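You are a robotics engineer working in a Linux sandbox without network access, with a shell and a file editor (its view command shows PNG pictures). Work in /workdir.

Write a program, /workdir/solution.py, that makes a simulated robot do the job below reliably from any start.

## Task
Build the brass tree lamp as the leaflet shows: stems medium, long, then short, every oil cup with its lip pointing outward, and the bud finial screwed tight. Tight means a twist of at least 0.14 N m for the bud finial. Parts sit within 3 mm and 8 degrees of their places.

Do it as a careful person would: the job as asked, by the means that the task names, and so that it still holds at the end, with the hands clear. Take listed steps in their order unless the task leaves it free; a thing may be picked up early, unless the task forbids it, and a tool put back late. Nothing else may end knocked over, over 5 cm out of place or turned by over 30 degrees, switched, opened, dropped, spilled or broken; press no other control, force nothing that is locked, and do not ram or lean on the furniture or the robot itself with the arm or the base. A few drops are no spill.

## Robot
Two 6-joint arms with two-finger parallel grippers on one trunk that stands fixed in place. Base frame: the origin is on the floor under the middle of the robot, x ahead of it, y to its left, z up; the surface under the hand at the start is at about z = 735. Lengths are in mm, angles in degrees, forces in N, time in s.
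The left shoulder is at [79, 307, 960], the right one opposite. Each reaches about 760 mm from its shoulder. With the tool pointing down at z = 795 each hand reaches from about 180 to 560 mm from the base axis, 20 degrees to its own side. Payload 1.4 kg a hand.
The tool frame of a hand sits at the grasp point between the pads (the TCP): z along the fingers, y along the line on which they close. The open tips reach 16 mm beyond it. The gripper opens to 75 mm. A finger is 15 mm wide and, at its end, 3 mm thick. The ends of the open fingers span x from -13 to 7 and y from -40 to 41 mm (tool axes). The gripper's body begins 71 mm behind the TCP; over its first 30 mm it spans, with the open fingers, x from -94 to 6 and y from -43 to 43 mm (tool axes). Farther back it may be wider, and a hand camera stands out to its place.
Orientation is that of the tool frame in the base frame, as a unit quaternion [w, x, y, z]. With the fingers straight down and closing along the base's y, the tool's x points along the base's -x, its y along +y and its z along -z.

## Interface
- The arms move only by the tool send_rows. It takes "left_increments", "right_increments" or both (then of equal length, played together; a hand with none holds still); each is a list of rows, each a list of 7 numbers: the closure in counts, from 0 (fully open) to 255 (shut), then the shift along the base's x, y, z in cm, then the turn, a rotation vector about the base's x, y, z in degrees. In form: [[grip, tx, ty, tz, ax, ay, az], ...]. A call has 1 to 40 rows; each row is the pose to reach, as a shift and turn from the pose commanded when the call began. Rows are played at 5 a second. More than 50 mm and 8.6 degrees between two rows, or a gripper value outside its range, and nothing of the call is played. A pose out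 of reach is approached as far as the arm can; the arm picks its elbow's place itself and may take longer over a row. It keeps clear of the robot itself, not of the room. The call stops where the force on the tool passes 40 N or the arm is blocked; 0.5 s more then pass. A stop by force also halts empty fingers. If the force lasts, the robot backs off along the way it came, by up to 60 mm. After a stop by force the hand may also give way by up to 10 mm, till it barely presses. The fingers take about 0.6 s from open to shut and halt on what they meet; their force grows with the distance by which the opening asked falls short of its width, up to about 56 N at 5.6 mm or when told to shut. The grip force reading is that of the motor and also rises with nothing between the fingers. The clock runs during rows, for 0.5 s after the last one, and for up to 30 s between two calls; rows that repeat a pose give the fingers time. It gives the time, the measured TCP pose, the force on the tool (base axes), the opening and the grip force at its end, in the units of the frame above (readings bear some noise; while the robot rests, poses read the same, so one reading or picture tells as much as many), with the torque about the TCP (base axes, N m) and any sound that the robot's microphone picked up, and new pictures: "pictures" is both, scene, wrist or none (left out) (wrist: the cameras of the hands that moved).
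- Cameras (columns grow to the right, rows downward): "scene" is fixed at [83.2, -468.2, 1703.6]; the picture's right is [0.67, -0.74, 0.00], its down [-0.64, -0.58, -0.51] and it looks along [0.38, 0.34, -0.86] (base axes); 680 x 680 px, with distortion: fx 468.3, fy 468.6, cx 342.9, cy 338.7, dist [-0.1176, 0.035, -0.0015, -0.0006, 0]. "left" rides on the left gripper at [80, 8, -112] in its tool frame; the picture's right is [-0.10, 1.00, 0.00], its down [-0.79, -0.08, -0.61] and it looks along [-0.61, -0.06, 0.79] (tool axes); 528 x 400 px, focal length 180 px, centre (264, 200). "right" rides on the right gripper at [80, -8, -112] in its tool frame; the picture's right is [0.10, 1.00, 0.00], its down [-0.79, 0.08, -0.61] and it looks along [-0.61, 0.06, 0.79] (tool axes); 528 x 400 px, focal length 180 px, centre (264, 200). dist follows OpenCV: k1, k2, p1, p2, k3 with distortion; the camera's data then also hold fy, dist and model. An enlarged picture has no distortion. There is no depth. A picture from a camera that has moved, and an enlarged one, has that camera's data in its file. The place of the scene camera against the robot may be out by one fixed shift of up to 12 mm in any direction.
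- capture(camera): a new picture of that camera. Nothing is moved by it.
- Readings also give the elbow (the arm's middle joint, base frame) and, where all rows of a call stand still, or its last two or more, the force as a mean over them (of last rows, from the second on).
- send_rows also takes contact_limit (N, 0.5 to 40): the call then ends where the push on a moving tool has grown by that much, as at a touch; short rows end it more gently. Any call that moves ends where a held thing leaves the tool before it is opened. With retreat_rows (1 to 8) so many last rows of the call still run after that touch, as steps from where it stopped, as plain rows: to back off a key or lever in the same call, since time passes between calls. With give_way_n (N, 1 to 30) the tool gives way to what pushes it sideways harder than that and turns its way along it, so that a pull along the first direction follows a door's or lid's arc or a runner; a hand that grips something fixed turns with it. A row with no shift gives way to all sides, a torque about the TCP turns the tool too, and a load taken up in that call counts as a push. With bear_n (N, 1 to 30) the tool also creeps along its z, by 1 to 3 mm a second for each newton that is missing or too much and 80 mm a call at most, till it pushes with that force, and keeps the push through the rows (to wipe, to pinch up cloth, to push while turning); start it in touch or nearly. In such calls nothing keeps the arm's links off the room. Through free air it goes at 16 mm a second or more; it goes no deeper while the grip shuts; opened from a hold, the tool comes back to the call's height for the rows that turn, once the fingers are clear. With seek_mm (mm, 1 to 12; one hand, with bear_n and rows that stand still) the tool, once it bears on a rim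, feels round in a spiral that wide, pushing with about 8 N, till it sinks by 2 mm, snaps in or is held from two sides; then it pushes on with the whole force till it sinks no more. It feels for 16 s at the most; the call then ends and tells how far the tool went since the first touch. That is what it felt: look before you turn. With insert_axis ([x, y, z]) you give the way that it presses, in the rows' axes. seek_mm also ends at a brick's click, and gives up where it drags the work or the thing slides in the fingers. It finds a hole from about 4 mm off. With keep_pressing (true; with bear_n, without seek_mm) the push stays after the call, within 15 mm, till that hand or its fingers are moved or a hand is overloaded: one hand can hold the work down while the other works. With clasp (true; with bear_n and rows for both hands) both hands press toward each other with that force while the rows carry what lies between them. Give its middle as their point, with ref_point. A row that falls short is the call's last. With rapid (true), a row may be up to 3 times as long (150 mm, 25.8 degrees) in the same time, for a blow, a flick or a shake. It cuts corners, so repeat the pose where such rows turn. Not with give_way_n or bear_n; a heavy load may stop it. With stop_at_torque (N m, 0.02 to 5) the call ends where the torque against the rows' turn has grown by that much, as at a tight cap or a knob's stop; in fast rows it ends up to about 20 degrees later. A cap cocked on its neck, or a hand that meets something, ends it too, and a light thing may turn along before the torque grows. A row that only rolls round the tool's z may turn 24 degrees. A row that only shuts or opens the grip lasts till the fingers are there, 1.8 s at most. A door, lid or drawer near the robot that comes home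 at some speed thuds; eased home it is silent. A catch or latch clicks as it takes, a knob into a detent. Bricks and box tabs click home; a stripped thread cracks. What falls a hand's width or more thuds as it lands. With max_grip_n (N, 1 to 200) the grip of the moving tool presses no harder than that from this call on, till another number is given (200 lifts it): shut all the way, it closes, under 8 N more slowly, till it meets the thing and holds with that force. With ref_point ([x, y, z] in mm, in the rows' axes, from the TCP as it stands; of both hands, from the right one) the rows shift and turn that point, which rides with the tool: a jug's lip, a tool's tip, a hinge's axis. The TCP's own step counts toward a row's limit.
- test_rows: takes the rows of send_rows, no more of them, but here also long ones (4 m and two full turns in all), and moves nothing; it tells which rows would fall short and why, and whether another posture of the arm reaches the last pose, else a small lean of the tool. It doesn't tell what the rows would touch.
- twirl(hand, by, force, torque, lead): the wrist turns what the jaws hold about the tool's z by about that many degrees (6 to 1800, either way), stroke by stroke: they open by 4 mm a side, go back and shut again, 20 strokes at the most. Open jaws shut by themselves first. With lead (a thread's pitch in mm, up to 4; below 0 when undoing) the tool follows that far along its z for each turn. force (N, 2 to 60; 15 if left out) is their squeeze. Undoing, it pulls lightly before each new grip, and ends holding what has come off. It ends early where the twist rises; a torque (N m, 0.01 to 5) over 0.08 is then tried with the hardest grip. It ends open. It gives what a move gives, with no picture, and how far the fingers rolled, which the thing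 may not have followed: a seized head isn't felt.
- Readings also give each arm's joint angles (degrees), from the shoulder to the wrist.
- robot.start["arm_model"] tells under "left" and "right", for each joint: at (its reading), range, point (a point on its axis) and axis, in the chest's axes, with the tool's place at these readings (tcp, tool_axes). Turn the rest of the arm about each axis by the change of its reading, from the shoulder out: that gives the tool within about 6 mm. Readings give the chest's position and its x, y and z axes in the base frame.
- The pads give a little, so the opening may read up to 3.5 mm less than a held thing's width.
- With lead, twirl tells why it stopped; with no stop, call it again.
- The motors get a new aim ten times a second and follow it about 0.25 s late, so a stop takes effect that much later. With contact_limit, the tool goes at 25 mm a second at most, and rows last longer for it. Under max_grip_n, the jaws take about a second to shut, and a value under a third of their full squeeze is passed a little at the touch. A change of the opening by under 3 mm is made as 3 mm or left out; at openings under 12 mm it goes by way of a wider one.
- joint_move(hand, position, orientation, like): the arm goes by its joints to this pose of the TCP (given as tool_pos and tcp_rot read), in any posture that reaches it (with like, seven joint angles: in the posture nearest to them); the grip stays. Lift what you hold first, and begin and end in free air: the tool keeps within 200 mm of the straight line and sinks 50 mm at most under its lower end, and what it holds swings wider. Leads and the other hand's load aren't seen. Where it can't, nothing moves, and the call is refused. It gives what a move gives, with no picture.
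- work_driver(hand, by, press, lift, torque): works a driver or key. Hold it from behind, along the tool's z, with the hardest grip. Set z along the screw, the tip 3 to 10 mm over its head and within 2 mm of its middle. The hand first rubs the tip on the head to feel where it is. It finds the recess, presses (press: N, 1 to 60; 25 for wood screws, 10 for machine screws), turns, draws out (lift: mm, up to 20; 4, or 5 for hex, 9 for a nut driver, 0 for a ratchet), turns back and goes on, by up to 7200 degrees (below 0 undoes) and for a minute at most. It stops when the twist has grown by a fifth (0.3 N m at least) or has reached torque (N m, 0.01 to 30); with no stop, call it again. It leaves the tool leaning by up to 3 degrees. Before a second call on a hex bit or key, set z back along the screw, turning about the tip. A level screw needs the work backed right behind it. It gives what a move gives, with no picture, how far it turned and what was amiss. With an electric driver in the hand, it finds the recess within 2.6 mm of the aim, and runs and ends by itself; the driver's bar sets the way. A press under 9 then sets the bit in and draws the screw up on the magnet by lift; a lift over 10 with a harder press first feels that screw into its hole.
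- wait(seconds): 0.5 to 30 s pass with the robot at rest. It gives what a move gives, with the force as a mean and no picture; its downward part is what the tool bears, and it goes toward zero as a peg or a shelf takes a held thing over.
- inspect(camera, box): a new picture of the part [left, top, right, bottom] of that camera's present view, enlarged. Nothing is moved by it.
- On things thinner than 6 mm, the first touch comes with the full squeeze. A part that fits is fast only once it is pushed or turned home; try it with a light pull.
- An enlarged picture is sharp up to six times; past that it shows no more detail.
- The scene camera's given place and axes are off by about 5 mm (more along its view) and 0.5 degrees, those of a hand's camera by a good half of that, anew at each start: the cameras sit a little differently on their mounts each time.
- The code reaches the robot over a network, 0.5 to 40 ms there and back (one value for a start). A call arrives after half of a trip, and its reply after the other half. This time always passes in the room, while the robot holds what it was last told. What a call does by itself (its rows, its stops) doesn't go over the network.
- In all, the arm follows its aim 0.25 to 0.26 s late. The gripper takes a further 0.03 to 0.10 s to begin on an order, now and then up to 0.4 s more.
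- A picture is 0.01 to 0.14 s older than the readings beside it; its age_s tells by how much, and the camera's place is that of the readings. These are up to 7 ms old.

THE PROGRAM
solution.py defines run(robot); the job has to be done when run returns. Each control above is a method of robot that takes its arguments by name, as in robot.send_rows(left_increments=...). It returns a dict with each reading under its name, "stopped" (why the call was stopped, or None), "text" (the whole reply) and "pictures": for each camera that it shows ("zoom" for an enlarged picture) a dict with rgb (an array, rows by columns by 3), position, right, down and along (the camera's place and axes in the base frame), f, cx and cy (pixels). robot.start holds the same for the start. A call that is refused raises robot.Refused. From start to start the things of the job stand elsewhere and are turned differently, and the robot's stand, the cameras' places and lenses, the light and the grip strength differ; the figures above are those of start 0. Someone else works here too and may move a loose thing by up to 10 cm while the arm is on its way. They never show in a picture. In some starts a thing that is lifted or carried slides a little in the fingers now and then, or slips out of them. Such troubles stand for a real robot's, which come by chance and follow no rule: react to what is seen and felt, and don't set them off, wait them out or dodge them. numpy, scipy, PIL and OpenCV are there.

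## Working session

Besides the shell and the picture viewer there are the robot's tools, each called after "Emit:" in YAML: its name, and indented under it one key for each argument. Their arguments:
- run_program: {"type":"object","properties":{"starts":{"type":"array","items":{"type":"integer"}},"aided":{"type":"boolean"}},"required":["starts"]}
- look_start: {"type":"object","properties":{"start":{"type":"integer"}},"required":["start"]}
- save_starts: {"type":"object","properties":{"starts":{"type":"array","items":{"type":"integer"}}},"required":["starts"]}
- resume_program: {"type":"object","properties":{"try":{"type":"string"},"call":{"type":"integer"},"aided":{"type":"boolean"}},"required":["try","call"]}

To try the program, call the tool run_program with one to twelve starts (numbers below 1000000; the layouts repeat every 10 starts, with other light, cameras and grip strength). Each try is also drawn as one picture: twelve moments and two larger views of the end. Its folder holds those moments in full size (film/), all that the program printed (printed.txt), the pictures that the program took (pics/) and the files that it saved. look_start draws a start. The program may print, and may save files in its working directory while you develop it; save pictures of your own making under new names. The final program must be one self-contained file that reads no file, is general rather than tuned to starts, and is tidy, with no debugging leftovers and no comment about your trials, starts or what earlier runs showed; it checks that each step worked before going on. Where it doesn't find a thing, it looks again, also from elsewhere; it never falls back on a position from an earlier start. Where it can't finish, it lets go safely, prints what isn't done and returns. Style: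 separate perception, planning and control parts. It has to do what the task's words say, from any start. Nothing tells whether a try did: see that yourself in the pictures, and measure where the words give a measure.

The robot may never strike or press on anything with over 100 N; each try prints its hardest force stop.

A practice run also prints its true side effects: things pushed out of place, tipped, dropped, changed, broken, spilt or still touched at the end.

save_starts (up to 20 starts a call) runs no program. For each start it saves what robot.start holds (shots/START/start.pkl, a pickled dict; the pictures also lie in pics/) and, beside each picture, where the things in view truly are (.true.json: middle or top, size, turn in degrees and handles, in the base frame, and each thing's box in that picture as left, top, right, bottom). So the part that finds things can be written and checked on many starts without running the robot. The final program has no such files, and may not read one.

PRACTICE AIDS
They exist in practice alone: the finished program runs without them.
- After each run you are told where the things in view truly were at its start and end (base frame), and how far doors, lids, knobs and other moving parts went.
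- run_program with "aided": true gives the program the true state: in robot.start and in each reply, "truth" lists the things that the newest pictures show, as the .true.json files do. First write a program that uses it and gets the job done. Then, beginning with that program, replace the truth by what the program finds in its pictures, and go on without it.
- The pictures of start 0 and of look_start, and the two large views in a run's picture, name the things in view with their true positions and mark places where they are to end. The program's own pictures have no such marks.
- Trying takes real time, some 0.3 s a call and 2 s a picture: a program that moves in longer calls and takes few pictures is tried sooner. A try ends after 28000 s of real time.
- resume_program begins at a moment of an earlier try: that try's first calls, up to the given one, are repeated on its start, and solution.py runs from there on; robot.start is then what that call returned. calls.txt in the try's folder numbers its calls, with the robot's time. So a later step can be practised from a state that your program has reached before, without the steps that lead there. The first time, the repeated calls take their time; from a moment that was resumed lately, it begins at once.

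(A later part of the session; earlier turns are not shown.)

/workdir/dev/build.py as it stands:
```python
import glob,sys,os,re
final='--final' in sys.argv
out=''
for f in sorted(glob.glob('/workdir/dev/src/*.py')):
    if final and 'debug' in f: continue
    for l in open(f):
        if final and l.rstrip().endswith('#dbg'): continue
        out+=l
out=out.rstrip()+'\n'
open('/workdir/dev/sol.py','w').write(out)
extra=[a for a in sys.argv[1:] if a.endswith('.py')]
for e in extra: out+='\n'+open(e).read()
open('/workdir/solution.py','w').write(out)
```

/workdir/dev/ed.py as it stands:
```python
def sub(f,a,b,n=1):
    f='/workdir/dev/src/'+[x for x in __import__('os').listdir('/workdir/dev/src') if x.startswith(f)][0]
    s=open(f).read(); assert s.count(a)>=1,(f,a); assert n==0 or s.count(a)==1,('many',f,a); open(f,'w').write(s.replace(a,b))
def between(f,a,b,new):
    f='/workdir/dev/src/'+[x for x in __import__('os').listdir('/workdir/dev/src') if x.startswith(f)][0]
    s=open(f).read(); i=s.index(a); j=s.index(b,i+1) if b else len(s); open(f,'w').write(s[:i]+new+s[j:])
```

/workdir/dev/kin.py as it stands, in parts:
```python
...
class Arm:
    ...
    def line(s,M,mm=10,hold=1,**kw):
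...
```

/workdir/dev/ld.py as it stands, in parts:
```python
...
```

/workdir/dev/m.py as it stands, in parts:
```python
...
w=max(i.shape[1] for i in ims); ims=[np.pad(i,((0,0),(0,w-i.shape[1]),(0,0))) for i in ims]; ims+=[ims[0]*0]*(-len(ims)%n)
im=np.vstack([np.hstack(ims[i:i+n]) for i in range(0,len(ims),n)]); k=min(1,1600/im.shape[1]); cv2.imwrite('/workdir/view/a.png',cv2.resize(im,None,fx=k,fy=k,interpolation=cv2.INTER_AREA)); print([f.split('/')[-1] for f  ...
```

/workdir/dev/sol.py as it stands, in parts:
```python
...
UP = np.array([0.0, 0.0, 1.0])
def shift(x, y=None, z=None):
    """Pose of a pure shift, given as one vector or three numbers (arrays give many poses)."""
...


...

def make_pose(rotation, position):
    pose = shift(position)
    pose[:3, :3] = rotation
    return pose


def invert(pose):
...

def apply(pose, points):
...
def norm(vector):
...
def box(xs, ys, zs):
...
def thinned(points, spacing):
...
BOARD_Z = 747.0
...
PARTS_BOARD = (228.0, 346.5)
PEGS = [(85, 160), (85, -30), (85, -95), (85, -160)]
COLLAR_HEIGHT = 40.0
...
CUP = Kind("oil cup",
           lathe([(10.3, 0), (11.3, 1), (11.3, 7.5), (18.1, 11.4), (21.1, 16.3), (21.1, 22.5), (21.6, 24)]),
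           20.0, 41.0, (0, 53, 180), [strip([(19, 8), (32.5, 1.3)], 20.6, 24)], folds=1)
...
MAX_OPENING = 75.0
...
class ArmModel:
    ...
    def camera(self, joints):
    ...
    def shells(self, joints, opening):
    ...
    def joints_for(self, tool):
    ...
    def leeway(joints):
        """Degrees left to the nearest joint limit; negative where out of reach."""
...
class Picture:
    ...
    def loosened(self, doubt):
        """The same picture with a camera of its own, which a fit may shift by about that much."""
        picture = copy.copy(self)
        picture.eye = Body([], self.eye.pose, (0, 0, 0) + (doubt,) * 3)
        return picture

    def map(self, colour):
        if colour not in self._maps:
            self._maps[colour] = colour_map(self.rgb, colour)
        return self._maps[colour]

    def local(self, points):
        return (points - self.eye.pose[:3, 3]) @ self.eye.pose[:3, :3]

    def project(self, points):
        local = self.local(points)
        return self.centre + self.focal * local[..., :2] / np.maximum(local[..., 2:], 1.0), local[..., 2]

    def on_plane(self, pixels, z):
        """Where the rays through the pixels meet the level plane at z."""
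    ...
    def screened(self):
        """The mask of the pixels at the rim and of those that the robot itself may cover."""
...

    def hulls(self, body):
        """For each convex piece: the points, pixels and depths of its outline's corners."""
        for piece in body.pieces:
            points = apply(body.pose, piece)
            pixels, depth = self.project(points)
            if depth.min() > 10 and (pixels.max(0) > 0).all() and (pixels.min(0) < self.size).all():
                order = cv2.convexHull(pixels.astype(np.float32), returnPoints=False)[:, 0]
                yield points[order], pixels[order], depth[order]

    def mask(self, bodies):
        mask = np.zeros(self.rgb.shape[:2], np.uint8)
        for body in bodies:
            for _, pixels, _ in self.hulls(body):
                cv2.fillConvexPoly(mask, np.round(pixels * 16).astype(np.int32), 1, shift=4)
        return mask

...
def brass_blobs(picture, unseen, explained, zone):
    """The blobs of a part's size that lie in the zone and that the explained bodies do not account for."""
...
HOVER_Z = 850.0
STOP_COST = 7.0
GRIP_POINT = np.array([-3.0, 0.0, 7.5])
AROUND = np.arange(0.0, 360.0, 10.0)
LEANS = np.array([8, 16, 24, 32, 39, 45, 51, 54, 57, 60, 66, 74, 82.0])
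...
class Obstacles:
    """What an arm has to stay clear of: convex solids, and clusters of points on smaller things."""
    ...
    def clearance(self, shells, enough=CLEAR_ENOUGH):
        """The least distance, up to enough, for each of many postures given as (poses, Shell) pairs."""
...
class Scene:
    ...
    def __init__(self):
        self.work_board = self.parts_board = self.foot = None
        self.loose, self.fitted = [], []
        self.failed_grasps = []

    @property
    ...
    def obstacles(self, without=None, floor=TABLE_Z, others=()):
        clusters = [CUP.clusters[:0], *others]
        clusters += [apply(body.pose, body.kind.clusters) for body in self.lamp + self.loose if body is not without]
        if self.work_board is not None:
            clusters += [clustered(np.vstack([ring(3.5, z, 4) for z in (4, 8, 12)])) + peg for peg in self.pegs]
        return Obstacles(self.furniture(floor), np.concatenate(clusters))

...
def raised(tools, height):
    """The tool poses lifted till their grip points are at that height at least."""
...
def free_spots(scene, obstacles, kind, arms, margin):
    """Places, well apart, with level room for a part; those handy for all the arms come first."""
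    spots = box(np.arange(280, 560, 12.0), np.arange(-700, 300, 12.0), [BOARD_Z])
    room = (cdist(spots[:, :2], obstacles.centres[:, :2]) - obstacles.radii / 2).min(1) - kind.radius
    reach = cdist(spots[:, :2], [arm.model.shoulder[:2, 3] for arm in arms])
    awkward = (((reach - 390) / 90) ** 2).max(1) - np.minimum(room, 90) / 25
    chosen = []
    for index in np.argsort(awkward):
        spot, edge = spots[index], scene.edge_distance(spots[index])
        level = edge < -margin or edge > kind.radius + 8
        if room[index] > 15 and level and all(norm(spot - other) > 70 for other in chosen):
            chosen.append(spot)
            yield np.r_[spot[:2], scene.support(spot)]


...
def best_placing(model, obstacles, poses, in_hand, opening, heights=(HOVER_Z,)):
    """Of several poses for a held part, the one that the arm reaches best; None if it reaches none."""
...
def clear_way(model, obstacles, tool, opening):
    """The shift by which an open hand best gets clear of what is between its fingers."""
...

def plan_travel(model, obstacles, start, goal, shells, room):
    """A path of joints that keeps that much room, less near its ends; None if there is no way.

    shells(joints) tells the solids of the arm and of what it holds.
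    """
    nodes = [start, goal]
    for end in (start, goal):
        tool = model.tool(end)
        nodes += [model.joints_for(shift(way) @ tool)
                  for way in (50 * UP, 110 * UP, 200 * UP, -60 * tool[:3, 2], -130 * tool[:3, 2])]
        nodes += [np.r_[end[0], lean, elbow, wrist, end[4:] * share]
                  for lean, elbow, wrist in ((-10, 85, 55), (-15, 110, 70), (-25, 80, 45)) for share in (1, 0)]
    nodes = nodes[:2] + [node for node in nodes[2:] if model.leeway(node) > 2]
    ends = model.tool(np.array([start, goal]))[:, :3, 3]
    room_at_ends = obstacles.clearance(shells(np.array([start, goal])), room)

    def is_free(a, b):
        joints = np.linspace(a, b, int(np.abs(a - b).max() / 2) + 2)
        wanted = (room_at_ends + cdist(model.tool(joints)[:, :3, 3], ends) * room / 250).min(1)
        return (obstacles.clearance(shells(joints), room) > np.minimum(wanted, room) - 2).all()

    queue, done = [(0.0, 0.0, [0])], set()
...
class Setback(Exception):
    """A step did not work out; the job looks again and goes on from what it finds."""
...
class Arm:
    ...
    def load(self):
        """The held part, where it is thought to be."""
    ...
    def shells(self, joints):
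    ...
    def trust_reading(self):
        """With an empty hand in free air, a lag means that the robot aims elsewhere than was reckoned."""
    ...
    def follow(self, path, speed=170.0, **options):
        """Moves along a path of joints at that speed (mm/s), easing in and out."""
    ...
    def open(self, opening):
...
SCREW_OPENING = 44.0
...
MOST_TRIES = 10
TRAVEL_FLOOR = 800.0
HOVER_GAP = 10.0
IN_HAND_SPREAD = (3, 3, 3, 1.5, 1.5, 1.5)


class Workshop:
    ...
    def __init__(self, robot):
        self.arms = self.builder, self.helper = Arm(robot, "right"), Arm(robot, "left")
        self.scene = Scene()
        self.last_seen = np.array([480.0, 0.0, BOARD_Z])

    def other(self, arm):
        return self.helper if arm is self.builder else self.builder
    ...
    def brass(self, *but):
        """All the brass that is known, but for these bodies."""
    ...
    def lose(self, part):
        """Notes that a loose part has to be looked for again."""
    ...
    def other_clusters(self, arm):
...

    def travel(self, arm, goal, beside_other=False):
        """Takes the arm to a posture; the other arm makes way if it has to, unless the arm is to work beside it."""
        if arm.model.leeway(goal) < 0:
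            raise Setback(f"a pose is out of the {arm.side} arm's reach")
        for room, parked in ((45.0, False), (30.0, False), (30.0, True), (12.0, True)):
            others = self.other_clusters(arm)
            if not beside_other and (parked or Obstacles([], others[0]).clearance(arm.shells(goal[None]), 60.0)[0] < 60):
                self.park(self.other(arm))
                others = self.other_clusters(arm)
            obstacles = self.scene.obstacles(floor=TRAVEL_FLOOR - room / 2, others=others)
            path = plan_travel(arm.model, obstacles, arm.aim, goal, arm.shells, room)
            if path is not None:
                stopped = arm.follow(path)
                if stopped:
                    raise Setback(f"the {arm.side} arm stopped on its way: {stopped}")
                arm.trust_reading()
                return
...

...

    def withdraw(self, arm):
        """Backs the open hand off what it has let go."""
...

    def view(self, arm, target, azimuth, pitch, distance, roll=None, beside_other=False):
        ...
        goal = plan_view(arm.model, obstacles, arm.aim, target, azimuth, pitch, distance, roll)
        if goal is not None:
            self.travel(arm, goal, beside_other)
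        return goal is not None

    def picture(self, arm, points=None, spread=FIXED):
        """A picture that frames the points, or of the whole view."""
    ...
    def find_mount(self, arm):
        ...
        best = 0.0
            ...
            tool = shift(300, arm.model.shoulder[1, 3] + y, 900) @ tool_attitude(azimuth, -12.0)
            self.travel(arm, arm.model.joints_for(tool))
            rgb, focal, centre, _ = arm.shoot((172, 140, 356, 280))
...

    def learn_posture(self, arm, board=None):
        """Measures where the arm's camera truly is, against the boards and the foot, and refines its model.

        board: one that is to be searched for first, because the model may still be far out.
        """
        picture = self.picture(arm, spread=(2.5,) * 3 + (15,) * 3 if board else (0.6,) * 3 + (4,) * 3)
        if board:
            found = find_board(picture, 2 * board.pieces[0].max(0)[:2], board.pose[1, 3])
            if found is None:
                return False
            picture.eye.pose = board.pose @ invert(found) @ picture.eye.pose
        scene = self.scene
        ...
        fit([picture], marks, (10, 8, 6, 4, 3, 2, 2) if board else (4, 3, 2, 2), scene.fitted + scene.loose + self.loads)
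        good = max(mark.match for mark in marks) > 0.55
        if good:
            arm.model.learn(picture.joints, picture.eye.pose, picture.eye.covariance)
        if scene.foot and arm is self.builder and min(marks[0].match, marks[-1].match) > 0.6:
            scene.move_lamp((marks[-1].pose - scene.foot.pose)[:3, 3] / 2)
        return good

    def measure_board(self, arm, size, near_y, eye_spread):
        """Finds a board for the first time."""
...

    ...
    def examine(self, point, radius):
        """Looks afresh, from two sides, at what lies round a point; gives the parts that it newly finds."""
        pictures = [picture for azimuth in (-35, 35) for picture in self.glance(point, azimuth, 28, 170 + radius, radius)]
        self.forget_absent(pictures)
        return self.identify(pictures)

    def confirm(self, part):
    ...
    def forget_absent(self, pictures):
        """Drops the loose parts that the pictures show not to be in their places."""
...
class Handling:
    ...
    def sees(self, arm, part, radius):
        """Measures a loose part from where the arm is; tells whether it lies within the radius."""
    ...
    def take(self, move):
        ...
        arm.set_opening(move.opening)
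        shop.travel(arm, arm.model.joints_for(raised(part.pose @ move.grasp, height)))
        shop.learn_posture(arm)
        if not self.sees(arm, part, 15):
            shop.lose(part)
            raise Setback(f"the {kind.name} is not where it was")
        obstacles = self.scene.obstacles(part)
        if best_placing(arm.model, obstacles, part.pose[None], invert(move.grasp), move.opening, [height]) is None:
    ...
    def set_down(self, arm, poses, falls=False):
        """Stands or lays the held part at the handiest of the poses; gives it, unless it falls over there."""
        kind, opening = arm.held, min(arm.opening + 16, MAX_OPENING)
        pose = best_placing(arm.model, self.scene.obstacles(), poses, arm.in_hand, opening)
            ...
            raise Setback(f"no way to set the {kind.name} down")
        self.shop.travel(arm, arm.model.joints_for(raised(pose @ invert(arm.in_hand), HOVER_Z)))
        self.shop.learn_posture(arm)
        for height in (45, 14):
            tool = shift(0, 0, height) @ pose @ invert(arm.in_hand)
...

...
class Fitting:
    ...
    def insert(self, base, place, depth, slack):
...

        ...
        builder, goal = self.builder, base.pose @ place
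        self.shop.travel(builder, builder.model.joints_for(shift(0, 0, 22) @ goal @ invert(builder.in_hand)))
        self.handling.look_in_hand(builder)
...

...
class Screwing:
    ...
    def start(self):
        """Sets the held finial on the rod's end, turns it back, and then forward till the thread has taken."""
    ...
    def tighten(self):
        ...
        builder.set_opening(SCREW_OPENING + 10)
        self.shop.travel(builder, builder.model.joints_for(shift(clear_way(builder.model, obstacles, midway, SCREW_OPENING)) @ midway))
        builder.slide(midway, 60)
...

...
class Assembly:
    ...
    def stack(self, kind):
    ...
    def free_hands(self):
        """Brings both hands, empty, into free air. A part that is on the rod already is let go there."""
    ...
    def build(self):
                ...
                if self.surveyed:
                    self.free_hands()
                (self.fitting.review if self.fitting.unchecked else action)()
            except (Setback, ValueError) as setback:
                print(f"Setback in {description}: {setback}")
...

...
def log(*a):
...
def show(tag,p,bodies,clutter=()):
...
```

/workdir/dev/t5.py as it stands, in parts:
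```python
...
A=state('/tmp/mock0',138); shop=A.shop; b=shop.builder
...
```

```bash
cd /workdir/dev && cat > e4.py <<'E'
from ed import *
between('d_','def plan_travel(','    ends = model.tool(np.array([start, goal]))','''def via_postures(model, end):
    """Postures through which the arm may come to, or leave, the end of a path."""
    tool = model.tool(end)
    backed = [model.joints_for(shift(way) @ tool)
              for way in (50 * UP, 110 * UP, 200 * UP, -60 * tool[:3, 2], -130 * tool[:3, 2])]
    folded = [np.r_[end[0], lean, elbow, wrist, end[4:] * share]
              for lean, elbow, wrist in ((-10, 85, 55), (-15, 110, 70), (-25, 80, 45)) for share in (1, 0)]
    aside = [posture + [swing, 0, 0, 0, 0, 0] for posture in (end, backed[0], backed[3], backed[4]) for swing in (-14, 14)]
    return backed + folded + aside


def plan_travel(model, obstacles, start, goal, shells, room, scatter=0):
    """A path of joints that keeps that much room, less near its ends; None if there is no way.

    shells(joints) tells the solids of the arm and of what it holds.
    scatter: how many postures are drawn by chance round each end, besides the usual ones.
    """
    nodes = [node for end in (start, goal) for node in via_postures(model, end)]
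    nodes += [end + CHANCE.normal(size=6) * spread for end in (start, goal) for spread in np.linspace(4, 25, scatter)]
    nodes = np.array([node for node in nodes if model.leeway(node) > 2])
    nodes = [start, goal, *nodes[obstacles.clearance(shells(nodes), room) > min(room, 30) / 3]]
''')
sub('d_','''STOP_COST = 7.0
''','''STOP_COST = 7.0
CHANCE = np.random.default_rng(0)
''')
E
python3 e4.py && cd .. && python3 dev/build.py && cd dev && cat >> t5.py <<'E'
import time
for room,sc in ((45,0),(30,0),(12,0),(30,40),(12,40)):
    ob=A.scene.obstacles(floor=TRAVEL_FLOOR-room/2,others=shop.other_clusters(b)); t=time.time()
    print(room,sc,plan_travel(b.model,ob,b.aim,goal,b.shells,room,sc),time.time()-t)
E
python3 t5.py | tail -22
```

```text
[  0.   0. 200.] [ 0.66   nan   nan   nan -3.85 18.62] -90.0 [12]
[-32.58  -4.92  50.15] [ 0.09 50.7  54.62 44.05 -4.17 18.14] 32.61858130892939 [-7]
[-70.58 -10.66 108.65] [-0.53 39.49 60.66 49.25 -4.51 17.62] 38.656343001009844 [12]
[ 480.89 -245.31  747.  ]
45 0 None 0.09659051895141602
30 0 [[ 14.36   7.23 151.5  -32.24  14.53   8.76]
 [ 14.51 -11.64 137.23   0.92  14.66   8.85]
 [ 14.64 -15.15 118.95  22.73  14.77   8.92]
 [-13.91  50.7   54.62  44.05  -4.17  18.14]
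 [  0.55  63.39  42.33  43.61  -3.91  18.53]] 0.16478371620178223
12 0 [[ 14.36   7.23 151.5  -32.24  14.53   8.76]
 [  0.43  -3.68 146.36 -16.17  14.59   8.8 ]
 [-13.91  50.7   54.62  44.05  -4.17  18.14]
 [  0.55  63.39  42.33  43.61  -3.91  18.53]] 0.0868995189666748
30 40 [[ 14.36   7.23 151.5  -32.24  14.53   8.76]
 [ 14.51 -11.64 137.23   0.92  14.66   8.85]
 [ 14.64 -15.15 118.95  22.73  14.77   8.92]
 [-13.91  50.7   54.62  44.05  -4.17  18.14]
 [  0.55  63.39  42.33  43.61  -3.91  18.53]] 0.5290625095367432
12 40 [[ 14.36   7.23 151.5  -32.24  14.53   8.76]
 [ 23.63   6.97 136.76 -53.85  -7.75   9.49]
 [  0.55  63.39  42.33  43.61  -3.91  18.53]] 0.17494916915893555
```

```bash
cd /workdir && grep -v "fit \|look \|sight\|line up" /tmp/mock5/log.txt | tail -42 | cut -c1-170
```

```text
[599 672s c90] MOVE oil cup(304,-5 t0) r c6 a=24 wp=24 az=-260 -> goal
[608 687s c90] gripped oil cup width 42.7 of 41.0 [ 0.12 -0.02 -0.04 -0.34  0.06  0.56]
[610 689s c91] in hand oil cup 0.77 [ 0.12 -0.06 -0.12 -0.04 -0.07  0.24] width 42.7
[612 694s c91] in hand oil cup 0.71 [-0.07 -0.01  0.05  0.02  0.02 -0.03] width 42.7
[621 703s c91] inserted 14.7 of 12.8
[621 703s c91] entered F [ 0.8   0.22 -1.47] M [-0.    0.01  0.  ] lag [-0.19  0.13 -0.15 -0.19 -1.39 -0.24]
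[622 703s c92] crown back 0.0
[623 704s c92] seated F [ 0.8  -1.44  0.99] M [-0.06 -0.02  0.  ] lag [-0.04 -0.04 -0.1  -0.21 -0.06  0.87]
[628 706s c92] CHECK oil cup 0.87 0.93 [-0.11 -0.35  7.83  0.05 -0.15 -0.06] base [-0.02  0.29 -0.04  0.69 -0.09 -0.4 ]
[630 708s c92] CHECK oil cup 0.85 0.94 [ 0.09  1.41  0.54 -0.62 -0.35  1.12] base [-0.39 -0.89 -0.21  1.31 -0.36 -0.53]
[630 708s c92] ==== CKPT setting a cup on the three-armed crown
[630 708s c94] SETBACK no way to take the oil cup 
[630 708s c94] ==== CKPT setting a cup on the three-armed crown
[637 719s c96]   found oil cup [ 513.96 -156.8   765.14] tilt 27 yaw 14 match 0.87
[640 723s c97] SETBACK no free way for the right arm 
[640 723s c97] ==== CKPT setting a cup on the three-armed crown
[646 728s c100]   found oil cup [ 513.78 -156.67  765.16] tilt 27 yaw 14 match 0.86
[649 732s c101] SETBACK no free way for the right arm 
[649 732s c101] ==== CKPT setting a cup on the three-armed crown
[655 737s c104]   found oil cup [ 513.63 -156.66  765.15] tilt 26 yaw 14 match 0.86
[658 741s c105] SETBACK no free way for the right arm 
[658 741s c105] ==== CKPT setting a cup on the three-armed crown
[664 746s c107]   found oil cup [ 513.69 -156.61  765.07] tilt 27 yaw 14 match 0.87
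[667 750s c108] SETBACK no free way for the right arm 
[667 750s c108] ==== CKPT setting a cup on the three-armed crown
[673 755s c111]   found oil cup [ 513.68 -156.85  765.09] tilt 26 yaw 14 match 0.87
[676 759s c112] SETBACK no free way for the right arm 
[676 759s c112] ==== CKPT setting a cup on the three-armed crown
[682 764s c114]   found oil cup [ 513.83 -156.63  764.96] tilt 27 yaw 14 match 0.87
[685 768s c115] SETBACK no free way for the right arm 
[685 768s c115] ==== CKPT setting a cup on the three-armed crown
[691 773s c118]   found oil cup [ 513.5  -156.93  765.13] tilt 26 yaw 14 match 0.85
[694 776s c119] SETBACK no free way for the right arm 
[694 776s c119] ==== CKPT setting a cup on the three-armed crown
[700 781s c122]   found oil cup [ 513.5  -156.93  765.09] tilt 26 yaw 13 match 0.87
[703 785s c123] SETBACK no free way for the right arm 
[703 785s c123] ==== CKPT setting a cup on the three-armed crown
[709 790s c125]   found oil cup [ 513.63 -156.54  765.16] tilt 27 yaw 14 match 0.85
[712 794s c126] SETBACK no free way for the right arm 
[712 794s c126] ==== CKPT setting a cup on the three-armed crown
[718 799s c128]   found oil cup [ 513.49 -156.85  765.09] tilt 26 yaw 13 match 0.87
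[721 803s c129] SETBACK no free way for the right arm 
```

```bash
cd /workdir/dev && cat > e4.py <<'E'
from ed import *
between('f_','    def travel(self, arm, goal','    def withdraw(self','''    def follow_free_way(self, arm, goal, attempts):
        """Takes the arm to a posture, by the first of the attempts (room, scatter) that finds a way; tells if one did."""
        for room, scatter in attempts:
            obstacles = self.scene.obstacles(floor=TRAVEL_FLOOR - room / 2, others=self.other_clusters(arm))
            path = plan_travel(arm.model, obstacles, arm.aim, goal, arm.shells, room, scatter)
            if path is not None:
                stopped = arm.follow(path)
                if stopped:
                    raise Setback(f"the {arm.side} arm stopped on its way: {stopped}")
                arm.trust_reading()
                return True
        return False

    def reaches(self, arm, goal, beside_other=False):
        """The same, with the other arm making way if it has to, unless the arm is to work beside it."""
        if arm.model.leeway(goal) < 0:
            return False
        room = Obstacles([], self.other_clusters(arm)[0]).clearance(arm.shells(goal[None]), 60.0)[0]
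        if room < 60 and not beside_other:
            self.park(self.other(arm))
        if self.follow_free_way(arm, goal, ROOMY_WAYS):
            return True
        if not beside_other:
            self.park(self.other(arm))
        return self.follow_free_way(arm, goal, TIGHT_WAYS)

    def travel(self, arm, tool):
        if not self.reaches(arm, arm.model.joints_for(tool)):
            raise Setback(f"no free way for the {arm.side} arm")

    def park(self, arm):
        goal = np.array([15.0 if arm is self.helper else -25.0, -15, 95, 65, 0, 0])
        if np.abs(arm.aim - goal).max() > 3:
            self.follow_free_way(arm, goal, ROOMY_WAYS + TIGHT_WAYS)

''')
sub('f_','''        if goal is not None:
            self.travel(arm, goal, beside_other)
        return goal is not None
''','''        return goal is not None and self.reaches(arm, goal, beside_other)
''')
sub('f_','self.travel(arm, arm.model.joints_for(tool))','self.travel(arm, tool)')
sub('f_','TRAVEL_FLOOR = 800.0\n','TRAVEL_FLOOR = 800.0\nROOMY_WAYS = [(45.0, 0), (30.0, 0)]\nTIGHT_WAYS = [(30.0, 40), (20.0, 40), (12.0, 60)]\n')
sub('g_','shop.travel(arm, arm.model.joints_for(raised(part.pose @ move.grasp, height)))','shop.travel(arm, raised(part.pose @ move.grasp, height))')
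sub('g_','self.shop.travel(arm, arm.model.joints_for(raised(pose @ invert(arm.in_hand), HOVER_Z)))','self.shop.travel(arm, raised(pose @ invert(arm.in_hand), HOVER_Z))')
sub('g_','self.shop.travel(builder, builder.model.joints_for(shift(0, 0, 22) @ goal @ invert(builder.in_hand)))','self.shop.travel(builder, shift(0, 0, 22) @ goal @ invert(builder.in_hand))')
sub('g_','self.shop.travel(builder, builder.model.joints_for(shift(clear_way(builder.model, obstacles, midway, SCREW_OPENING)) @ midway))','self.shop.travel(builder, shift(clear_way(builder.model, obstacles, midway, SCREW_OPENING)) @ midway)')

# strays: brass that nothing accounts for
sub('d_','''        self.failed_grasps = []
''','''        self.strays, self.failed_grasps = [], []
''')
sub('d_','''        clusters = [CUP.clusters[:0], *others]
''','''        clusters = [CUP.clusters[:0], *others, *map(clustered, self.strays)]
''')
sub('f_','''    def learn_posture(self, arm, board=None):
        """Measures where the arm's camera truly is, against the boards and the foot, and refines its model.

        board: one that is to be searched for first, because the model may still be far out.
        """
''','''    def learn_posture(self, arm, board=None):
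        """Measures where the arm's camera truly is, against the boards and the foot, and refines its model.

        board: one that is to be searched for first, because the model may still be far out. Gives the picture.
        """
''')
sub('f_','''            if found is None:
                return False
            picture.eye.pose = board.pose''','''            if found is None:
                return picture
            picture.eye.pose = board.pose''')
sub('f_','''        good = max(mark.match for mark in marks) > 0.55
        if good:
''','''        if max(mark.match for mark in marks) > 0.55:
''')
sub('f_','''        return good

''','''        return picture

    def mind_strays(self, picture, point):
        """Notes brass near the point that no known part accounts for, so that the arms keep off it."""
        scene = self.scene
        unseen = picture.mask([scene.leaflet]) | picture.screened()
        unseen |= cv2.dilate(picture.mask(self.brass() + self.loads), np.ones((15, 15), np.uint8))
        blobs = [blob for blob in brass_blobs(picture, unseen, [], scene.zone) if norm((blob.spot - point)[:2]) < 130]
        scene.strays = [thinned(np.vstack([picture.on_plane(blob.pixels, BOARD_Z + z) for z in (5, 15, 25)]), 6.0)
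                        for blob in blobs if blob.area > 500]
        for blob in blobs: log('STRAY', blob.spot, 'area %.0f' % blob.area)  #dbg

''')
sub('f_','''        self.forget_absent(pictures)
''','''        self.forget_absent(pictures)
        self.scene.strays = []
''')
sub('g_','''        shop.learn_posture(arm)
        if not self.sees(arm, part, 15):
            shop.lose(part)
            raise Setback(f"the {kind.name} is not where it was")
''','''        overview = shop.learn_posture(arm)
        if not self.sees(arm, part, 15):
            shop.lose(part)
            raise Setback(f"the {kind.name} is not where it was")
        shop.mind_strays(overview, part.middle)
''')
between('g_','''        kind, opening = arm.held, min(arm.opening + 16, MAX_OPENING)''','''        for height in (45, 14):''','''        kind, opening, shop = arm.held, min(arm.opening + 16, MAX_OPENING), self.shop
        pose = best_placing(arm.model, self.scene.obstacles(), poses, arm.in_hand, opening)
        if pose is None:
            raise Setback(f"no way to set the {kind.name} down")
        shop.travel(arm, raised(pose @ invert(arm.in_hand), HOVER_Z))
        shop.mind_strays(shop.learn_posture(arm), pose[:3, 3])
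        if any(cdist(stray, apply(pose, kind.points)).min() < 5 for stray in self.scene.strays) or \\
                best_placing(arm.model, self.scene.obstacles(), pose[None], arm.in_hand, opening) is None:
            raise Setback(f"the spot for the {kind.name} is not free")
''')
E
python3 e4.py && cd .. && python3 dev/build.py && grep -n "travel(" dev/src/*.py && (timeout 500 python3 dev/mock.py 0 1 > /tmp/m0.txt 2>&1 & timeout 500 python3 dev/mock.py 5 2 move > /tmp/m5.txt 2>&1; wait); tail -n 4 /tmp/m0.txt /tmp/m5.txt; grep -c COLL /tmp/m0.txt /tmp/m5.txt; grep -h "STRAY\|SETB" /tmp/mock0/log.txt /tmp/mock5/log.txt
```

```text
dev/src/d_planning.py:469:def plan_travel(model, obstacles, start, goal, shells, room, scatter=0):
dev/src/f_job.py:58:            path = plan_travel(arm.model, obstacles, arm.aim, goal, arm.shells, room, scatter)
dev/src/f_job.py:80:    def travel(self, arm, tool):
dev/src/f_job.py:123:            self.travel(arm, tool)
dev/src/g_build.py:38:        shop.travel(arm, raised(part.pose @ move.grasp, height))
dev/src/g_build.py:75:        shop.travel(arm, raised(pose @ invert(arm.in_hand), HOVER_Z))
dev/src/g_build.py:205:        self.shop.travel(builder, shift(0, 0, 22) @ goal @ invert(builder.in_hand))
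dev/src/g_build.py:390:        self.shop.travel(builder, shift(clear_way(builder.model, obstacles, midway, SCREW_OPENING)) @ midway)
==> /tmp/m0.txt <==
   MOCK grip bud finial [-0.34 -0.    0.94]
   MOCK on rod bud finial off [ 0.01  0.01 -0.3 ] tilt 0.0 yaw -177
The lamp is built and the finial is tight.
mock time 1057.0000000000796 cpu 84.960751685

==> /tmp/m5.txt <==
   MOCK grip bud finial [-0.67  0.03  0.85]
   MOCK on rod bud finial off [ 0.03  0.01 -0.3 ] tilt 0.0 yaw 105
The lamp is built and the finial is tight.
mock time 1096.3000000000864 cpu 92.667178003
/tmp/m0.txt:19
/tmp/m5.txt:23
[64 74s c31] STRAY [ 534.72 -212.65  755.  ] area 3113
[87 102s c32] STRAY [414.75  59.97 755.  ] area 1952
[200 239s c41] SETBACK the oil cup is not where it was 
[439 490s c61] SETBACK the three-armed crown is not where it was 
```

```bash
cd /workdir && grep -B1 -A1 COLL /tmp/m0.txt | head -60 | cut -c1-120; echo; grep COLL /tmp/m5.txt | cut -c1-100
```

```text
   MOCK grip bud finial [ 1.54 -0.79  4.85]
   MOCK COLLISION -1.7 right [ 271.47 -596.63  814.14]
   MOCK COLLISION -1.8 right [ 271.31 -596.59  805.52]
   MOCK COLLISION -1.6 right [ 271.51 -596.83  797.83]
   MOCK COLLISION -1.4 right [ 271.91 -597.32  782.44]
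   MOCK COLLISION -1.3 right [ 272.1  -597.56  774.74]
   MOCK COLLISION -1.5 right [ 271.75 -597.01  771.36]
   MOCK COLLISION -1.6 right [ 271.4  -596.47  767.98]
   MOCK COLLISION -1.6 right [ 271.45 -596.5   766.58]
   MOCK COLLISION -1.6 right [ 271.55 -596.54  763.78]
   MOCK COLLISION -1.5 right [ 271.66 -596.6   760.98]
   MOCK COLLISION -1.5 right [ 271.7  -596.62  759.58]
   MOCK COLLISION -1.6 right [ 271.49 -596.58  759.32]
   MOCK COLLISION -1.7 right [ 271.28 -596.54  759.07]
   MOCK set down bud finial [ 281.57 -610.62  748.93] fall 0.2
   MOCK COLLISION -1.7 right [ 271.28 -596.54  759.07]
   MOCK COLLISION -1.7 right [ 271.28 -596.54  759.07]
   MOCK COLLISION -1.7 right [ 271.33 -596.63  767.25]
   MOCK COLLISION -1.6 right [ 271.41 -596.8   783.61]
   MOCK COLLISION -1.5 right [ 271.51 -597.    799.97]
   MOCK COLLISION -1.5 right [ 271.6  -597.18  816.32]
   MOCK grip four-armed crown [0.07 0.12 0.77]

   MOCK COLLISION -1.0 left [291.05 266.61 929.64]
   MOCK COLLISION -5.3 left [287.03 260.29 930.02]
   MOCK COLLISION -5.6 right [514.47 183.31 778.38]
   MOCK COLLISION -10.1 right [514.47 183.29 771.38]
   MOCK COLLISION -10.0 right [514.47 183.27 767.88]
   MOCK COLLISION -10.0 right [514.47 183.27 767.88]
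   MOCK COLLISION -10.0 right [514.47 183.27 767.88]
   MOCK COLLISION -10.0 right [514.47 183.27 767.88]
   MOCK COLLISION -7.3 right [514.48 183.31 776.25]
   MOCK COLLISION -7.1 left [281.79   1.4  788.8 ]
   MOCK COLLISION -6.7 left [282.06   1.42 781.23]
   MOCK COLLISION -8.4 left [281.38   1.61 778.2 ]
   MOCK COLLISION -10.1 left [280.71   1.8  775.17]
   MOCK COLLISION -10.1 left [280.73   1.65 773.62]
   MOCK COLLISION -10.1 left [280.76   1.38 770.52]
   MOCK COLLISION -10.1 left [280.79   1.1  767.42]
   MOCK COLLISION -10.2 left [280.81   0.97 765.88]
   MOCK COLLISION -9.7 left [281.24   1.17 766.1 ]
   MOCK COLLISION -9.2 left [281.68   1.37 766.33]
   MOCK COLLISION -9.2 left [281.68   1.37 766.33]
   MOCK COLLISION -9.2 left [281.68   1.37 766.33]
   MOCK COLLISION -9.2 left [281.65   1.39 774.08]
   MOCK COLLISION -8.6 left [281.6    1.44 789.57]
```

```bash
cd /workdir && grep -v "COLL" /tmp/m5.txt | head -30 | cut -c1-120; grep -n -m1 -B3 "514.47" /tmp/m5.txt; grep -n -m1 -B3 "281.79" /tmp/m5.txt; grep "MOVE\|found\|STRAY" /tmp/mock5/log.txt | head -32 | cut -c1-150
```

```text
   MOCK grip medium stem [-0.46  0.03  1.33]
   MOCK set down medium stem [320.85 -20.05 757.  ] fall 0.9
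   MOCK MOVED
   MOCK set down oil cup [389.53  71.4  747.  ] fall 12.0
   MOCK grip medium stem [-0.33  0.11  1.26]
   MOCK set down medium stem [ 400.36 -108.92  769.  ] fall 0.4
   MOCK grip medium stem [-0.16  0.09  1.09]
   MOCK on rod medium stem off [-1.14 -1.97  3.8 ] tilt 0.1 yaw 11
   MOCK grip bud finial [ -0.23 -10.05   0.8 ]
   MOCK set down bud finial [ 317.89 -596.53  749.3 ] fall 0.2
   MOCK grip four-armed crown [-0.13  0.11  0.84]
   MOCK on rod four-armed crown off [-0.67 -0.07  3.79] tilt 0.0 yaw -135
Setback in setting a cup on the four-armed crown: the oil cup is not where it was
   MOCK grip oil cup [-0.49  0.07  1.37]
   MOCK in socket [-0.11  0.34  0.14 -0.1   0.53  0.32]
   MOCK grip oil cup [-0.12  0.07  0.82]
   MOCK set down oil cup [354.75   7.07 747.  ] fall -0.6
   MOCK grip oil cup [-0.49  0.19  1.42]
   MOCK in socket [ 0.12  0.36  0.16 -0.27  1.04 -2.58]
   MOCK grip oil cup [-0.12  0.05  0.62]
   MOCK set down oil cup [395.5  129.76 759.  ] fall -0.9
   MOCK grip oil cup [-0.23  0.2   0.97]
   MOCK in socket [ 0.16  0.23 -0.5   0.1  -1.33 -0.86]
   MOCK grip oil cup [-0.13 -0.07  0.73]
   MOCK set down oil cup [283.18   3.13 747.  ] fall -1.3
   MOCK grip oil cup [-0.47  0.    1.44]
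   MOCK in socket [-0.2   0.25 -0.16  0.33  0.89 -1.49]
   MOCK grip long stem [-0.51  0.1   1.16]
   MOCK on rod long stem off [-1.26  1.19  4.18] tilt 0.1 yaw -171
   MOCK MOVED
10-   MOCK on rod medium stem off [-1.14 -1.97  3.8 ] tilt 0.1 yaw 11
11-   MOCK grip bud finial [ -0.23 -10.05   0.8 ]
12-   MOCK set down bud finial [ 317.89 -596.53  749.3 ] fall 0.2
13:   MOCK COLLISION -5.6 right [514.47 183.31 778.38]
50-   MOCK grip oil cup [-0.45  0.04  1.43]
51-   MOCK in socket [-0.01  0.18  0.01  0.58 -1.2  -1.38]
52-   MOCK grip oil cup [1.65 1.72 3.5 ]
53:   MOCK COLLISION -7.1 left [281.79   1.4  788.8 ]
[46 56s c26]   found oil cup [409.44 135.85 759.48] tilt 0 yaw 39 match 0.87
[46 56s c26]   found oil cup [503.32 284.7  759.35] tilt 0 yaw 156 match 0.93
[46 56s c26]   found oil cup [385.57 305.09 751.45] tilt 55 yaw 6 match 0.73
[46 56s c26]   found oil cup [457.4  386.83 759.3 ] tilt 0 yaw 56 match 0.91
[46 56s c26]   found oil cup [532.66 387.36 759.14] tilt 0 yaw 96 match 0.87
[46 56s c26]   found four-armed crown [551.71 166.95 758.37] tilt 0 yaw -4 match 0.96
[46 56s c26]   found oil cup [595.84 299.23 759.31] tilt 0 yaw -33 match 0.90
[46 56s c26]   found oil cup [606.69 376.81 759.33] tilt 0 yaw 107 match 0.86
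[61 69s c30]   found three-armed crown [ 487.3  -448.78  758.32] tilt 0 yaw 88 match 0.96
[61 69s c30]   found long stem [ 342.01 -351.05  752.31] tilt 89 yaw 43 match 0.88
[61 69s c30]   found medium stem [ 625.83 -279.46  757.62] tilt 0 yaw 1 match 0.97
[61 69s c30]   found bud finial [ 594.33 -179.06  761.73] tilt 89 yaw -83 match 0.87
[61 69s c30]   found short stem [ 629.78 -482.66  751.25] tilt 92 yaw -148 match 0.87
[61 69s c30] MOVE medium stem(626,-279 t0) r c38 a=32 wp=32 az=11 -> (340,-28 t0)
[64 74s c31] STRAY [ 534.72 -212.65  755.  ] area 3113
[83 96s c32] MOVE medium stem(340,-28 t0) l c19 a=16 wp=16 az=-60 -> (412,-124 t0)
[87 102s c32] STRAY [414.75  59.97 755.  ] area 1952
[106 119s c33] MOVE medium stem(413,-123 t0) r c10 a=57 wp=57 az=25 -> goal
[138 156s c35] MOVE bud finial(594,-179 t89) r c27 a=135 END wp=32 az=-237 -> (284,-620 t89)
[162 191s c37] MOVE four-armed crown(552,167 t0) r c13 a=57 wp=57 az=46 -> goal
[196 232s c40] MOVE oil cup(409,136 t0) r c5 a=24 wp=24 az=19 -> goal
[207 249s c42]   found oil cup [412.7   58.41 748.03] tilt 0 yaw 40 match 0.88
[213 252s c43]   found oil cup [413.53  57.22 747.13] tilt 0 yaw 40 match 0.85
[213 252s c44] MOVE oil cup(414,57 t0) r c5 a=24 wp=24 az=60 -> goal
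[245 283s c48] MOVE oil cup(596,299 t0) l c14 a=32 wp=32 az=-33 -> (376,-4 t0)
[267 305s c49] MOVE oil cup(375,-5 t0) r c5 a=16 wp=16 az=-10 -> goal
[296 339s c52] MOVE oil cup(503,285 t0) l c14 a=32 wp=32 az=-24 -> (424,116 t0)
[318 359s c53] MOVE oil cup(424,115 t0) r c7 a=32 wp=32 az=-10 -> goal
[347 389s c55] MOVE oil cup(457,387 t0) l c14 a=32 wp=32 az=56 -> (304,-4 t0)
[370 416s c57] MOVE oil cup(303,-4 t0) r c4 a=24 wp=24 az=-270 -> goal
[402 448s c59] MOVE long stem(342,-351 t89) r c5 a=-120 wp=31 az=-89 -> goal
[436 488s c61] MOVE three-armed crown(487,-449 t0) r c9 a=51 wp=51 az=-32 -> goal
```

View /workdir/start0/pics/000_scene.png

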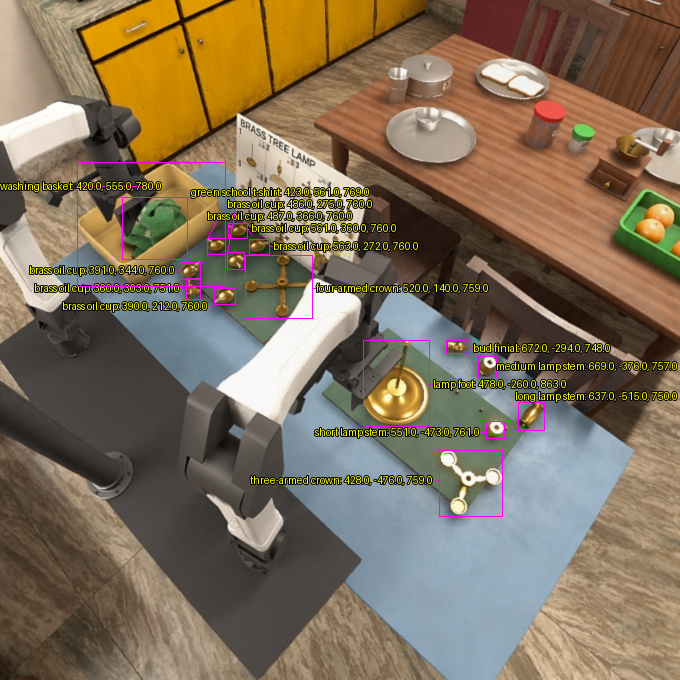

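```bash
cd /workdir && cat > dev/t6.py <<'E'
import pickle,numpy as np,cv2,json
out=[]
for n in range(10):
    st=pickle.load(open(f'/workdir/shots/{n}/start.pkl','rb')); c=st['pictures']['scene']; tr=json.load(open(f'/workdir/shots/{n}/pics/000_scene.true.json'))
    xs,ys=np.meshgrid(np.arange(900,-1,-3.),np.arange(900,-1101,-3.),indexing='ij'); P=np.stack([xs,ys,xs*0+735],-1)
    R=np.array([c['right'],c['down'],c['along']]); l=(P-c['position'])@R.T
    uv,_=cv2.projectPoints(l.reshape(-1,3),np.zeros(3),np.zeros(3),np.array([[c['f'],0,c['cx']],[0,c.get('fy',c['f']),c['cy']],[0,0,1.]]),np.array(c.get('dist',[0]*5),float))
    uv=uv.reshape(*xs.shape,2).astype(np.float32); uv[(l[...,2]<50)|(np.hypot(l[...,0],l[...,1])>1.3*l[...,2])]=-10
    im=cv2.remap(np.asarray(c['rgb'])[...,::-1].copy(),uv,None,cv2.INTER_LINEAR)
    for y in (-800,-700,-600): cv2.line(im,(int((900-y)/3),0),(int((900-y)/3),300),(0,0,255),1)
    for x in (200,300): cv2.line(im,(0,int((900-x)/3)),(666,int((900-x)/3)),(0,255,255),1)
    cv2.putText(im,str(n),(5,20),0,.7,(255,255,255),2); out.append(im)
cv2.imwrite('/workdir/view/a.png',np.vstack([np.hstack(out[i:i+2]) for i in range(0,10,2)]))
E
python3 dev/t6.py
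```

```text
(no output)
```

View /workdir/view/a.png

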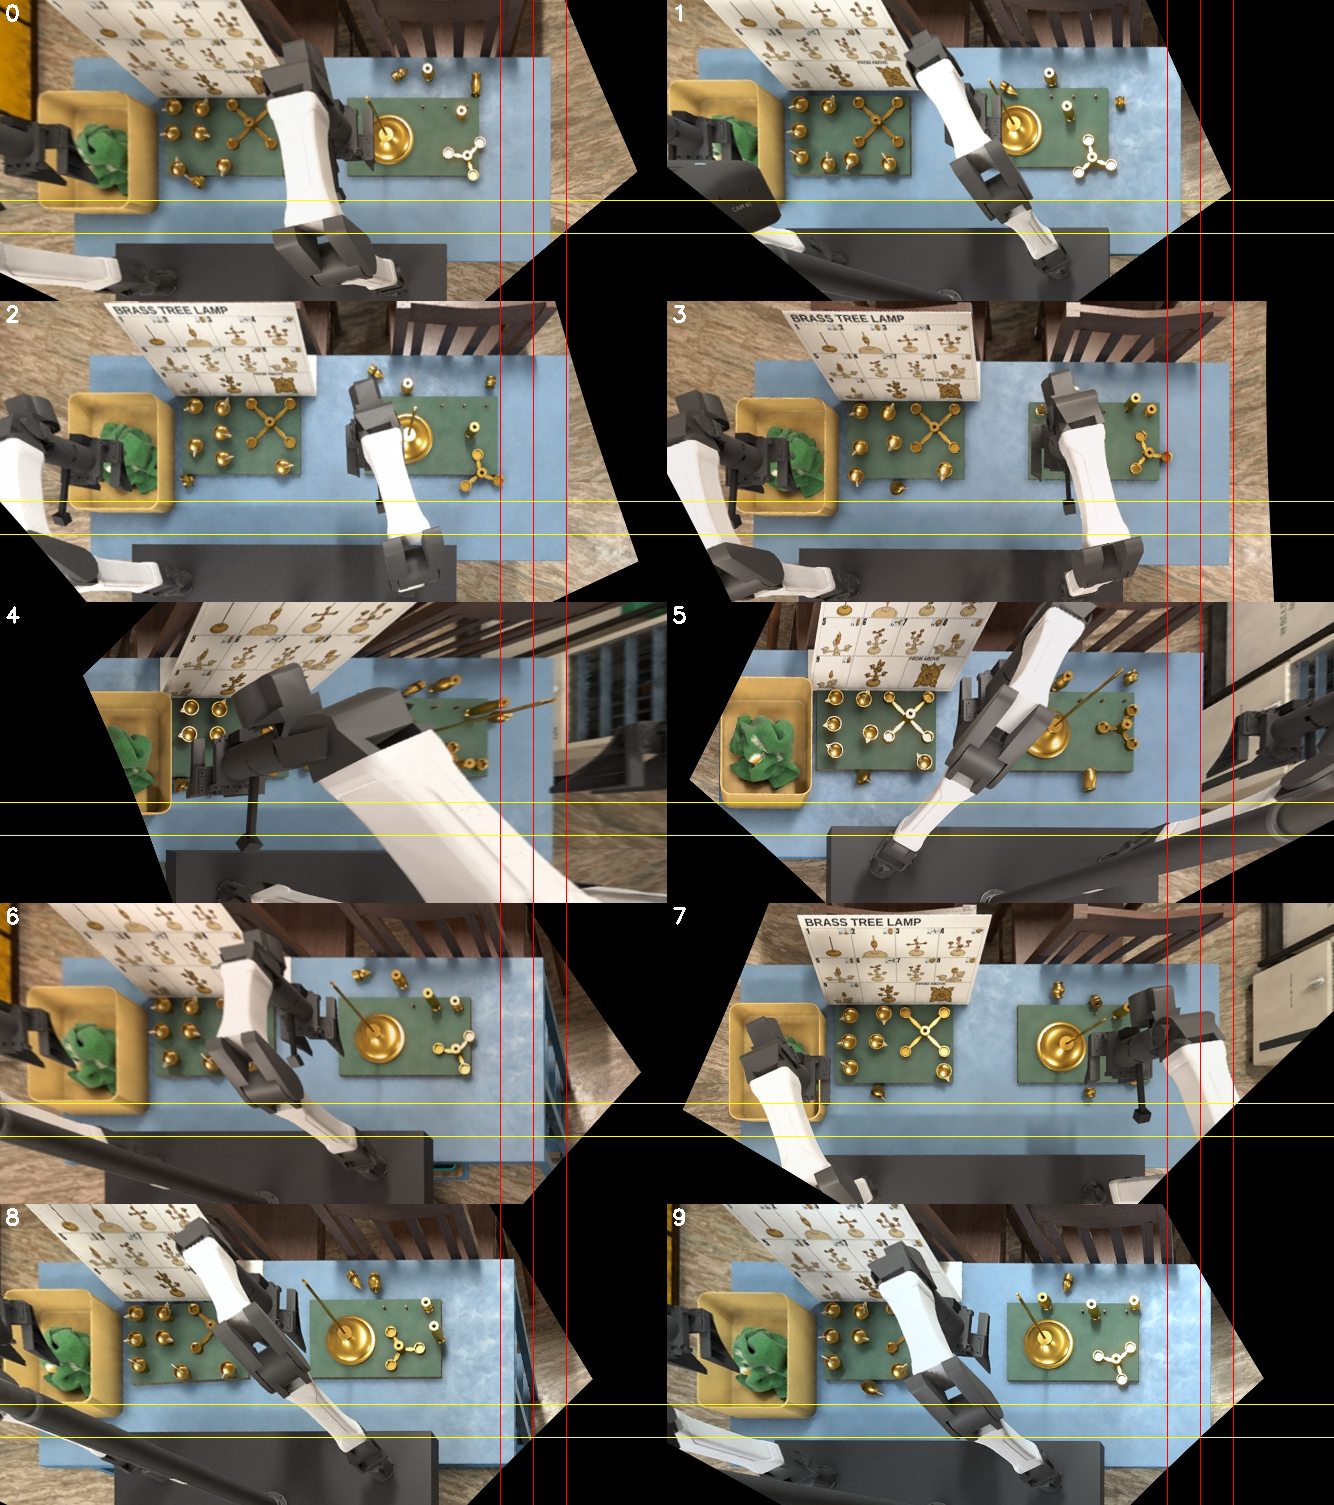

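```bash
cd /workdir/dev && sed -n 44,56p /tmp/m5.txt | cut -c1-110; cat > e4.py <<'E'
from ed import *
sub('d_','''    spots = box(np.arange(280, 560, 12.0), np.arange(-700, 300, 12.0), [BOARD_Z])
''','''    table_end = scene.work_board.pose[1, 3] - TABLE_END
    spots = box(np.arange(280, 560, 12.0), np.arange(table_end + kind.radius + 60, 300, 12.0), [BOARD_Z])
''')
sub('b_','PEGS = [','TABLE_END = 405.0\nPEGS = [')
between('c_','    def hulls(self, body):','    def mask(self','''    def in_front(self, points):
        """The corners of that part of a convex piece which lies in front of the camera."""
        ahead = self.local(points)[:, 2] - 12
        if ahead.min() > 0:
            return points
        some = np.arange(0, len(points), len(points) // 24 + 1)
        i, j = (some[index] for index in np.nonzero((ahead[some, None] > 0) & (ahead[some] <= 0)))
        return np.vstack([points[ahead > 0], points[i] + (points[j] - points[i]) * (ahead[i] / (ahead[i] - ahead[j]))[:, None]])

    def hulls(self, body):
        """For each convex piece: the points, pixels and depths of its outline's corners."""
        for piece in body.pieces:
            points = self.in_front(apply(body.pose, piece))
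            pixels, depth = self.project(points)
            if len(points) > 2 and (pixels.max(0) > 0).all() and (pixels.min(0) < self.size).all():
                order = cv2.convexHull(pixels.astype(np.float32), returnPoints=False)[:, 0]
                yield points[order], pixels[order], depth[order]

''')
between('f_','    def mind_strays(','    def measure_board','''    def mind_strays(self, picture):
        """Notes brass that no known part accounts for, so that the arms keep off it till it is examined."""
        scene = self.scene
        unseen = picture.mask([scene.leaflet]) | picture.screened()
        unseen |= cv2.dilate(picture.mask(self.brass() + self.loads), np.ones((15, 15), np.uint8))
        for blob in brass_blobs(picture, unseen, [], scene.zone):
            log('STRAY', blob.spot, 'area %.0f cut %.1f scale %.2f' % (blob.area, blob.cut, blob.scale))  #dbg
            noted = [stray.mean(0) for stray in scene.strays] + self.false_alarms
            if blob.area > 600 and blob.scale > 0.55 and all(norm((blob.spot - spot)[:2]) > 35 for spot in noted):
                points = np.vstack([picture.on_plane(blob.pixels, BOARD_Z + height) for height in (5, 15, 25)])
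                scene.strays.append(thinned(points, 6.0))
                show('stray', picture, self.brass())  #dbg

    def examine_strays(self):
        while self.scene.strays:
            spot = self.scene.strays[-1].mean(0)
            if not self.examine(spot, 150):
                self.false_alarms.append(spot)
            self.scene.strays.pop()

''')
sub('f_','''        self.scene.strays = []
''','')
sub('f_','''        self.last_seen = np.array([480.0, 0.0, BOARD_Z])
''','''        self.last_seen = np.array([480.0, 0.0, BOARD_Z])
        self.false_alarms = []
''')
sub('g_','shop.mind_strays(overview, part.middle)','shop.mind_strays(overview)')
sub('g_','shop.mind_strays(shop.learn_posture(arm), pose[:3, 3])','shop.mind_strays(shop.learn_posture(arm))')
sub('g_','''                    self.free_hands()
                (self''','''                    self.free_hands()
                    self.shop.examine_strays()
                (self''')
E
python3 e4.py && cd .. && python3 dev/build.py && (timeout 500 python3 dev/mock.py 2 1 move > /tmp/m0.txt 2>&1 & timeout 500 python3 dev/mock.py 5 2 move > /tmp/m5.txt 2>&1; wait); tail -n 2 /tmp/m0.txt /tmp/m5.txt; grep -c COLL /tmp/m0.txt /tmp/m5.txt; grep -h "STRAY\|SETB" /tmp/mock2/log.txt /tmp/mock5/log.txt
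```

```text
   MOCK grip oil cup [-0.01  0.08  0.76]
   MOCK set down oil cup [284.04   2.42 747.  ] fall -1.1
   MOCK grip oil cup [-0.44  0.05  1.36]
   MOCK in socket [ 0.04  0.25 -0.42  0.32 -0.63 -0.77]
   MOCK grip oil cup [0.16 0.07 0.67]
   MOCK set down oil cup [283.13   3.43 747.  ] fall -1.7
   MOCK grip oil cup [-0.45  0.04  1.43]
   MOCK in socket [-0.01  0.18  0.01  0.58 -1.2  -1.38]
   MOCK grip oil cup [1.65 1.72 3.5 ]
   MOCK COLLISION -7.1 left [281.79   1.4  788.8 ]
   MOCK COLLISION -6.7 left [282.06   1.42 781.23]
   MOCK COLLISION -8.4 left [281.38   1.61 778.2 ]
   MOCK COLLISION -10.1 left [280.71   1.8  775.17]
==> /tmp/m0.txt <==
The lamp is built and the finial is tight.
mock time 1034.6000000000763 cpu 87.503777485

==> /tmp/m5.txt <==
The lamp is built and the finial is tight.
mock time 1102.700000000087 cpu 101.054902292
/tmp/m0.txt:4
/tmp/m5.txt:16
[87 98s c32] STRAY [357.49 -30.65 755.  ] area 1317 cut 1.4 scale 1.34
[96 108s c33] STRAY [352.6  -21.54 755.  ] area 1547 cut 0.0 scale 0.74
[87 102s c36] STRAY [413.92  60.02 755.  ] area 2102 cut 0.0 scale 1.21
[110 127s c38] STRAY [406.06  44.29 755.  ] area 1190 cut 5.5 scale 0.84
[173 210s c45] SETBACK the four-armed crown is not where it was 
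[249 293s c55] SETBACK the oil cup is not where it was 
[636 714s c86] SETBACK the short stem is not where it was 
```

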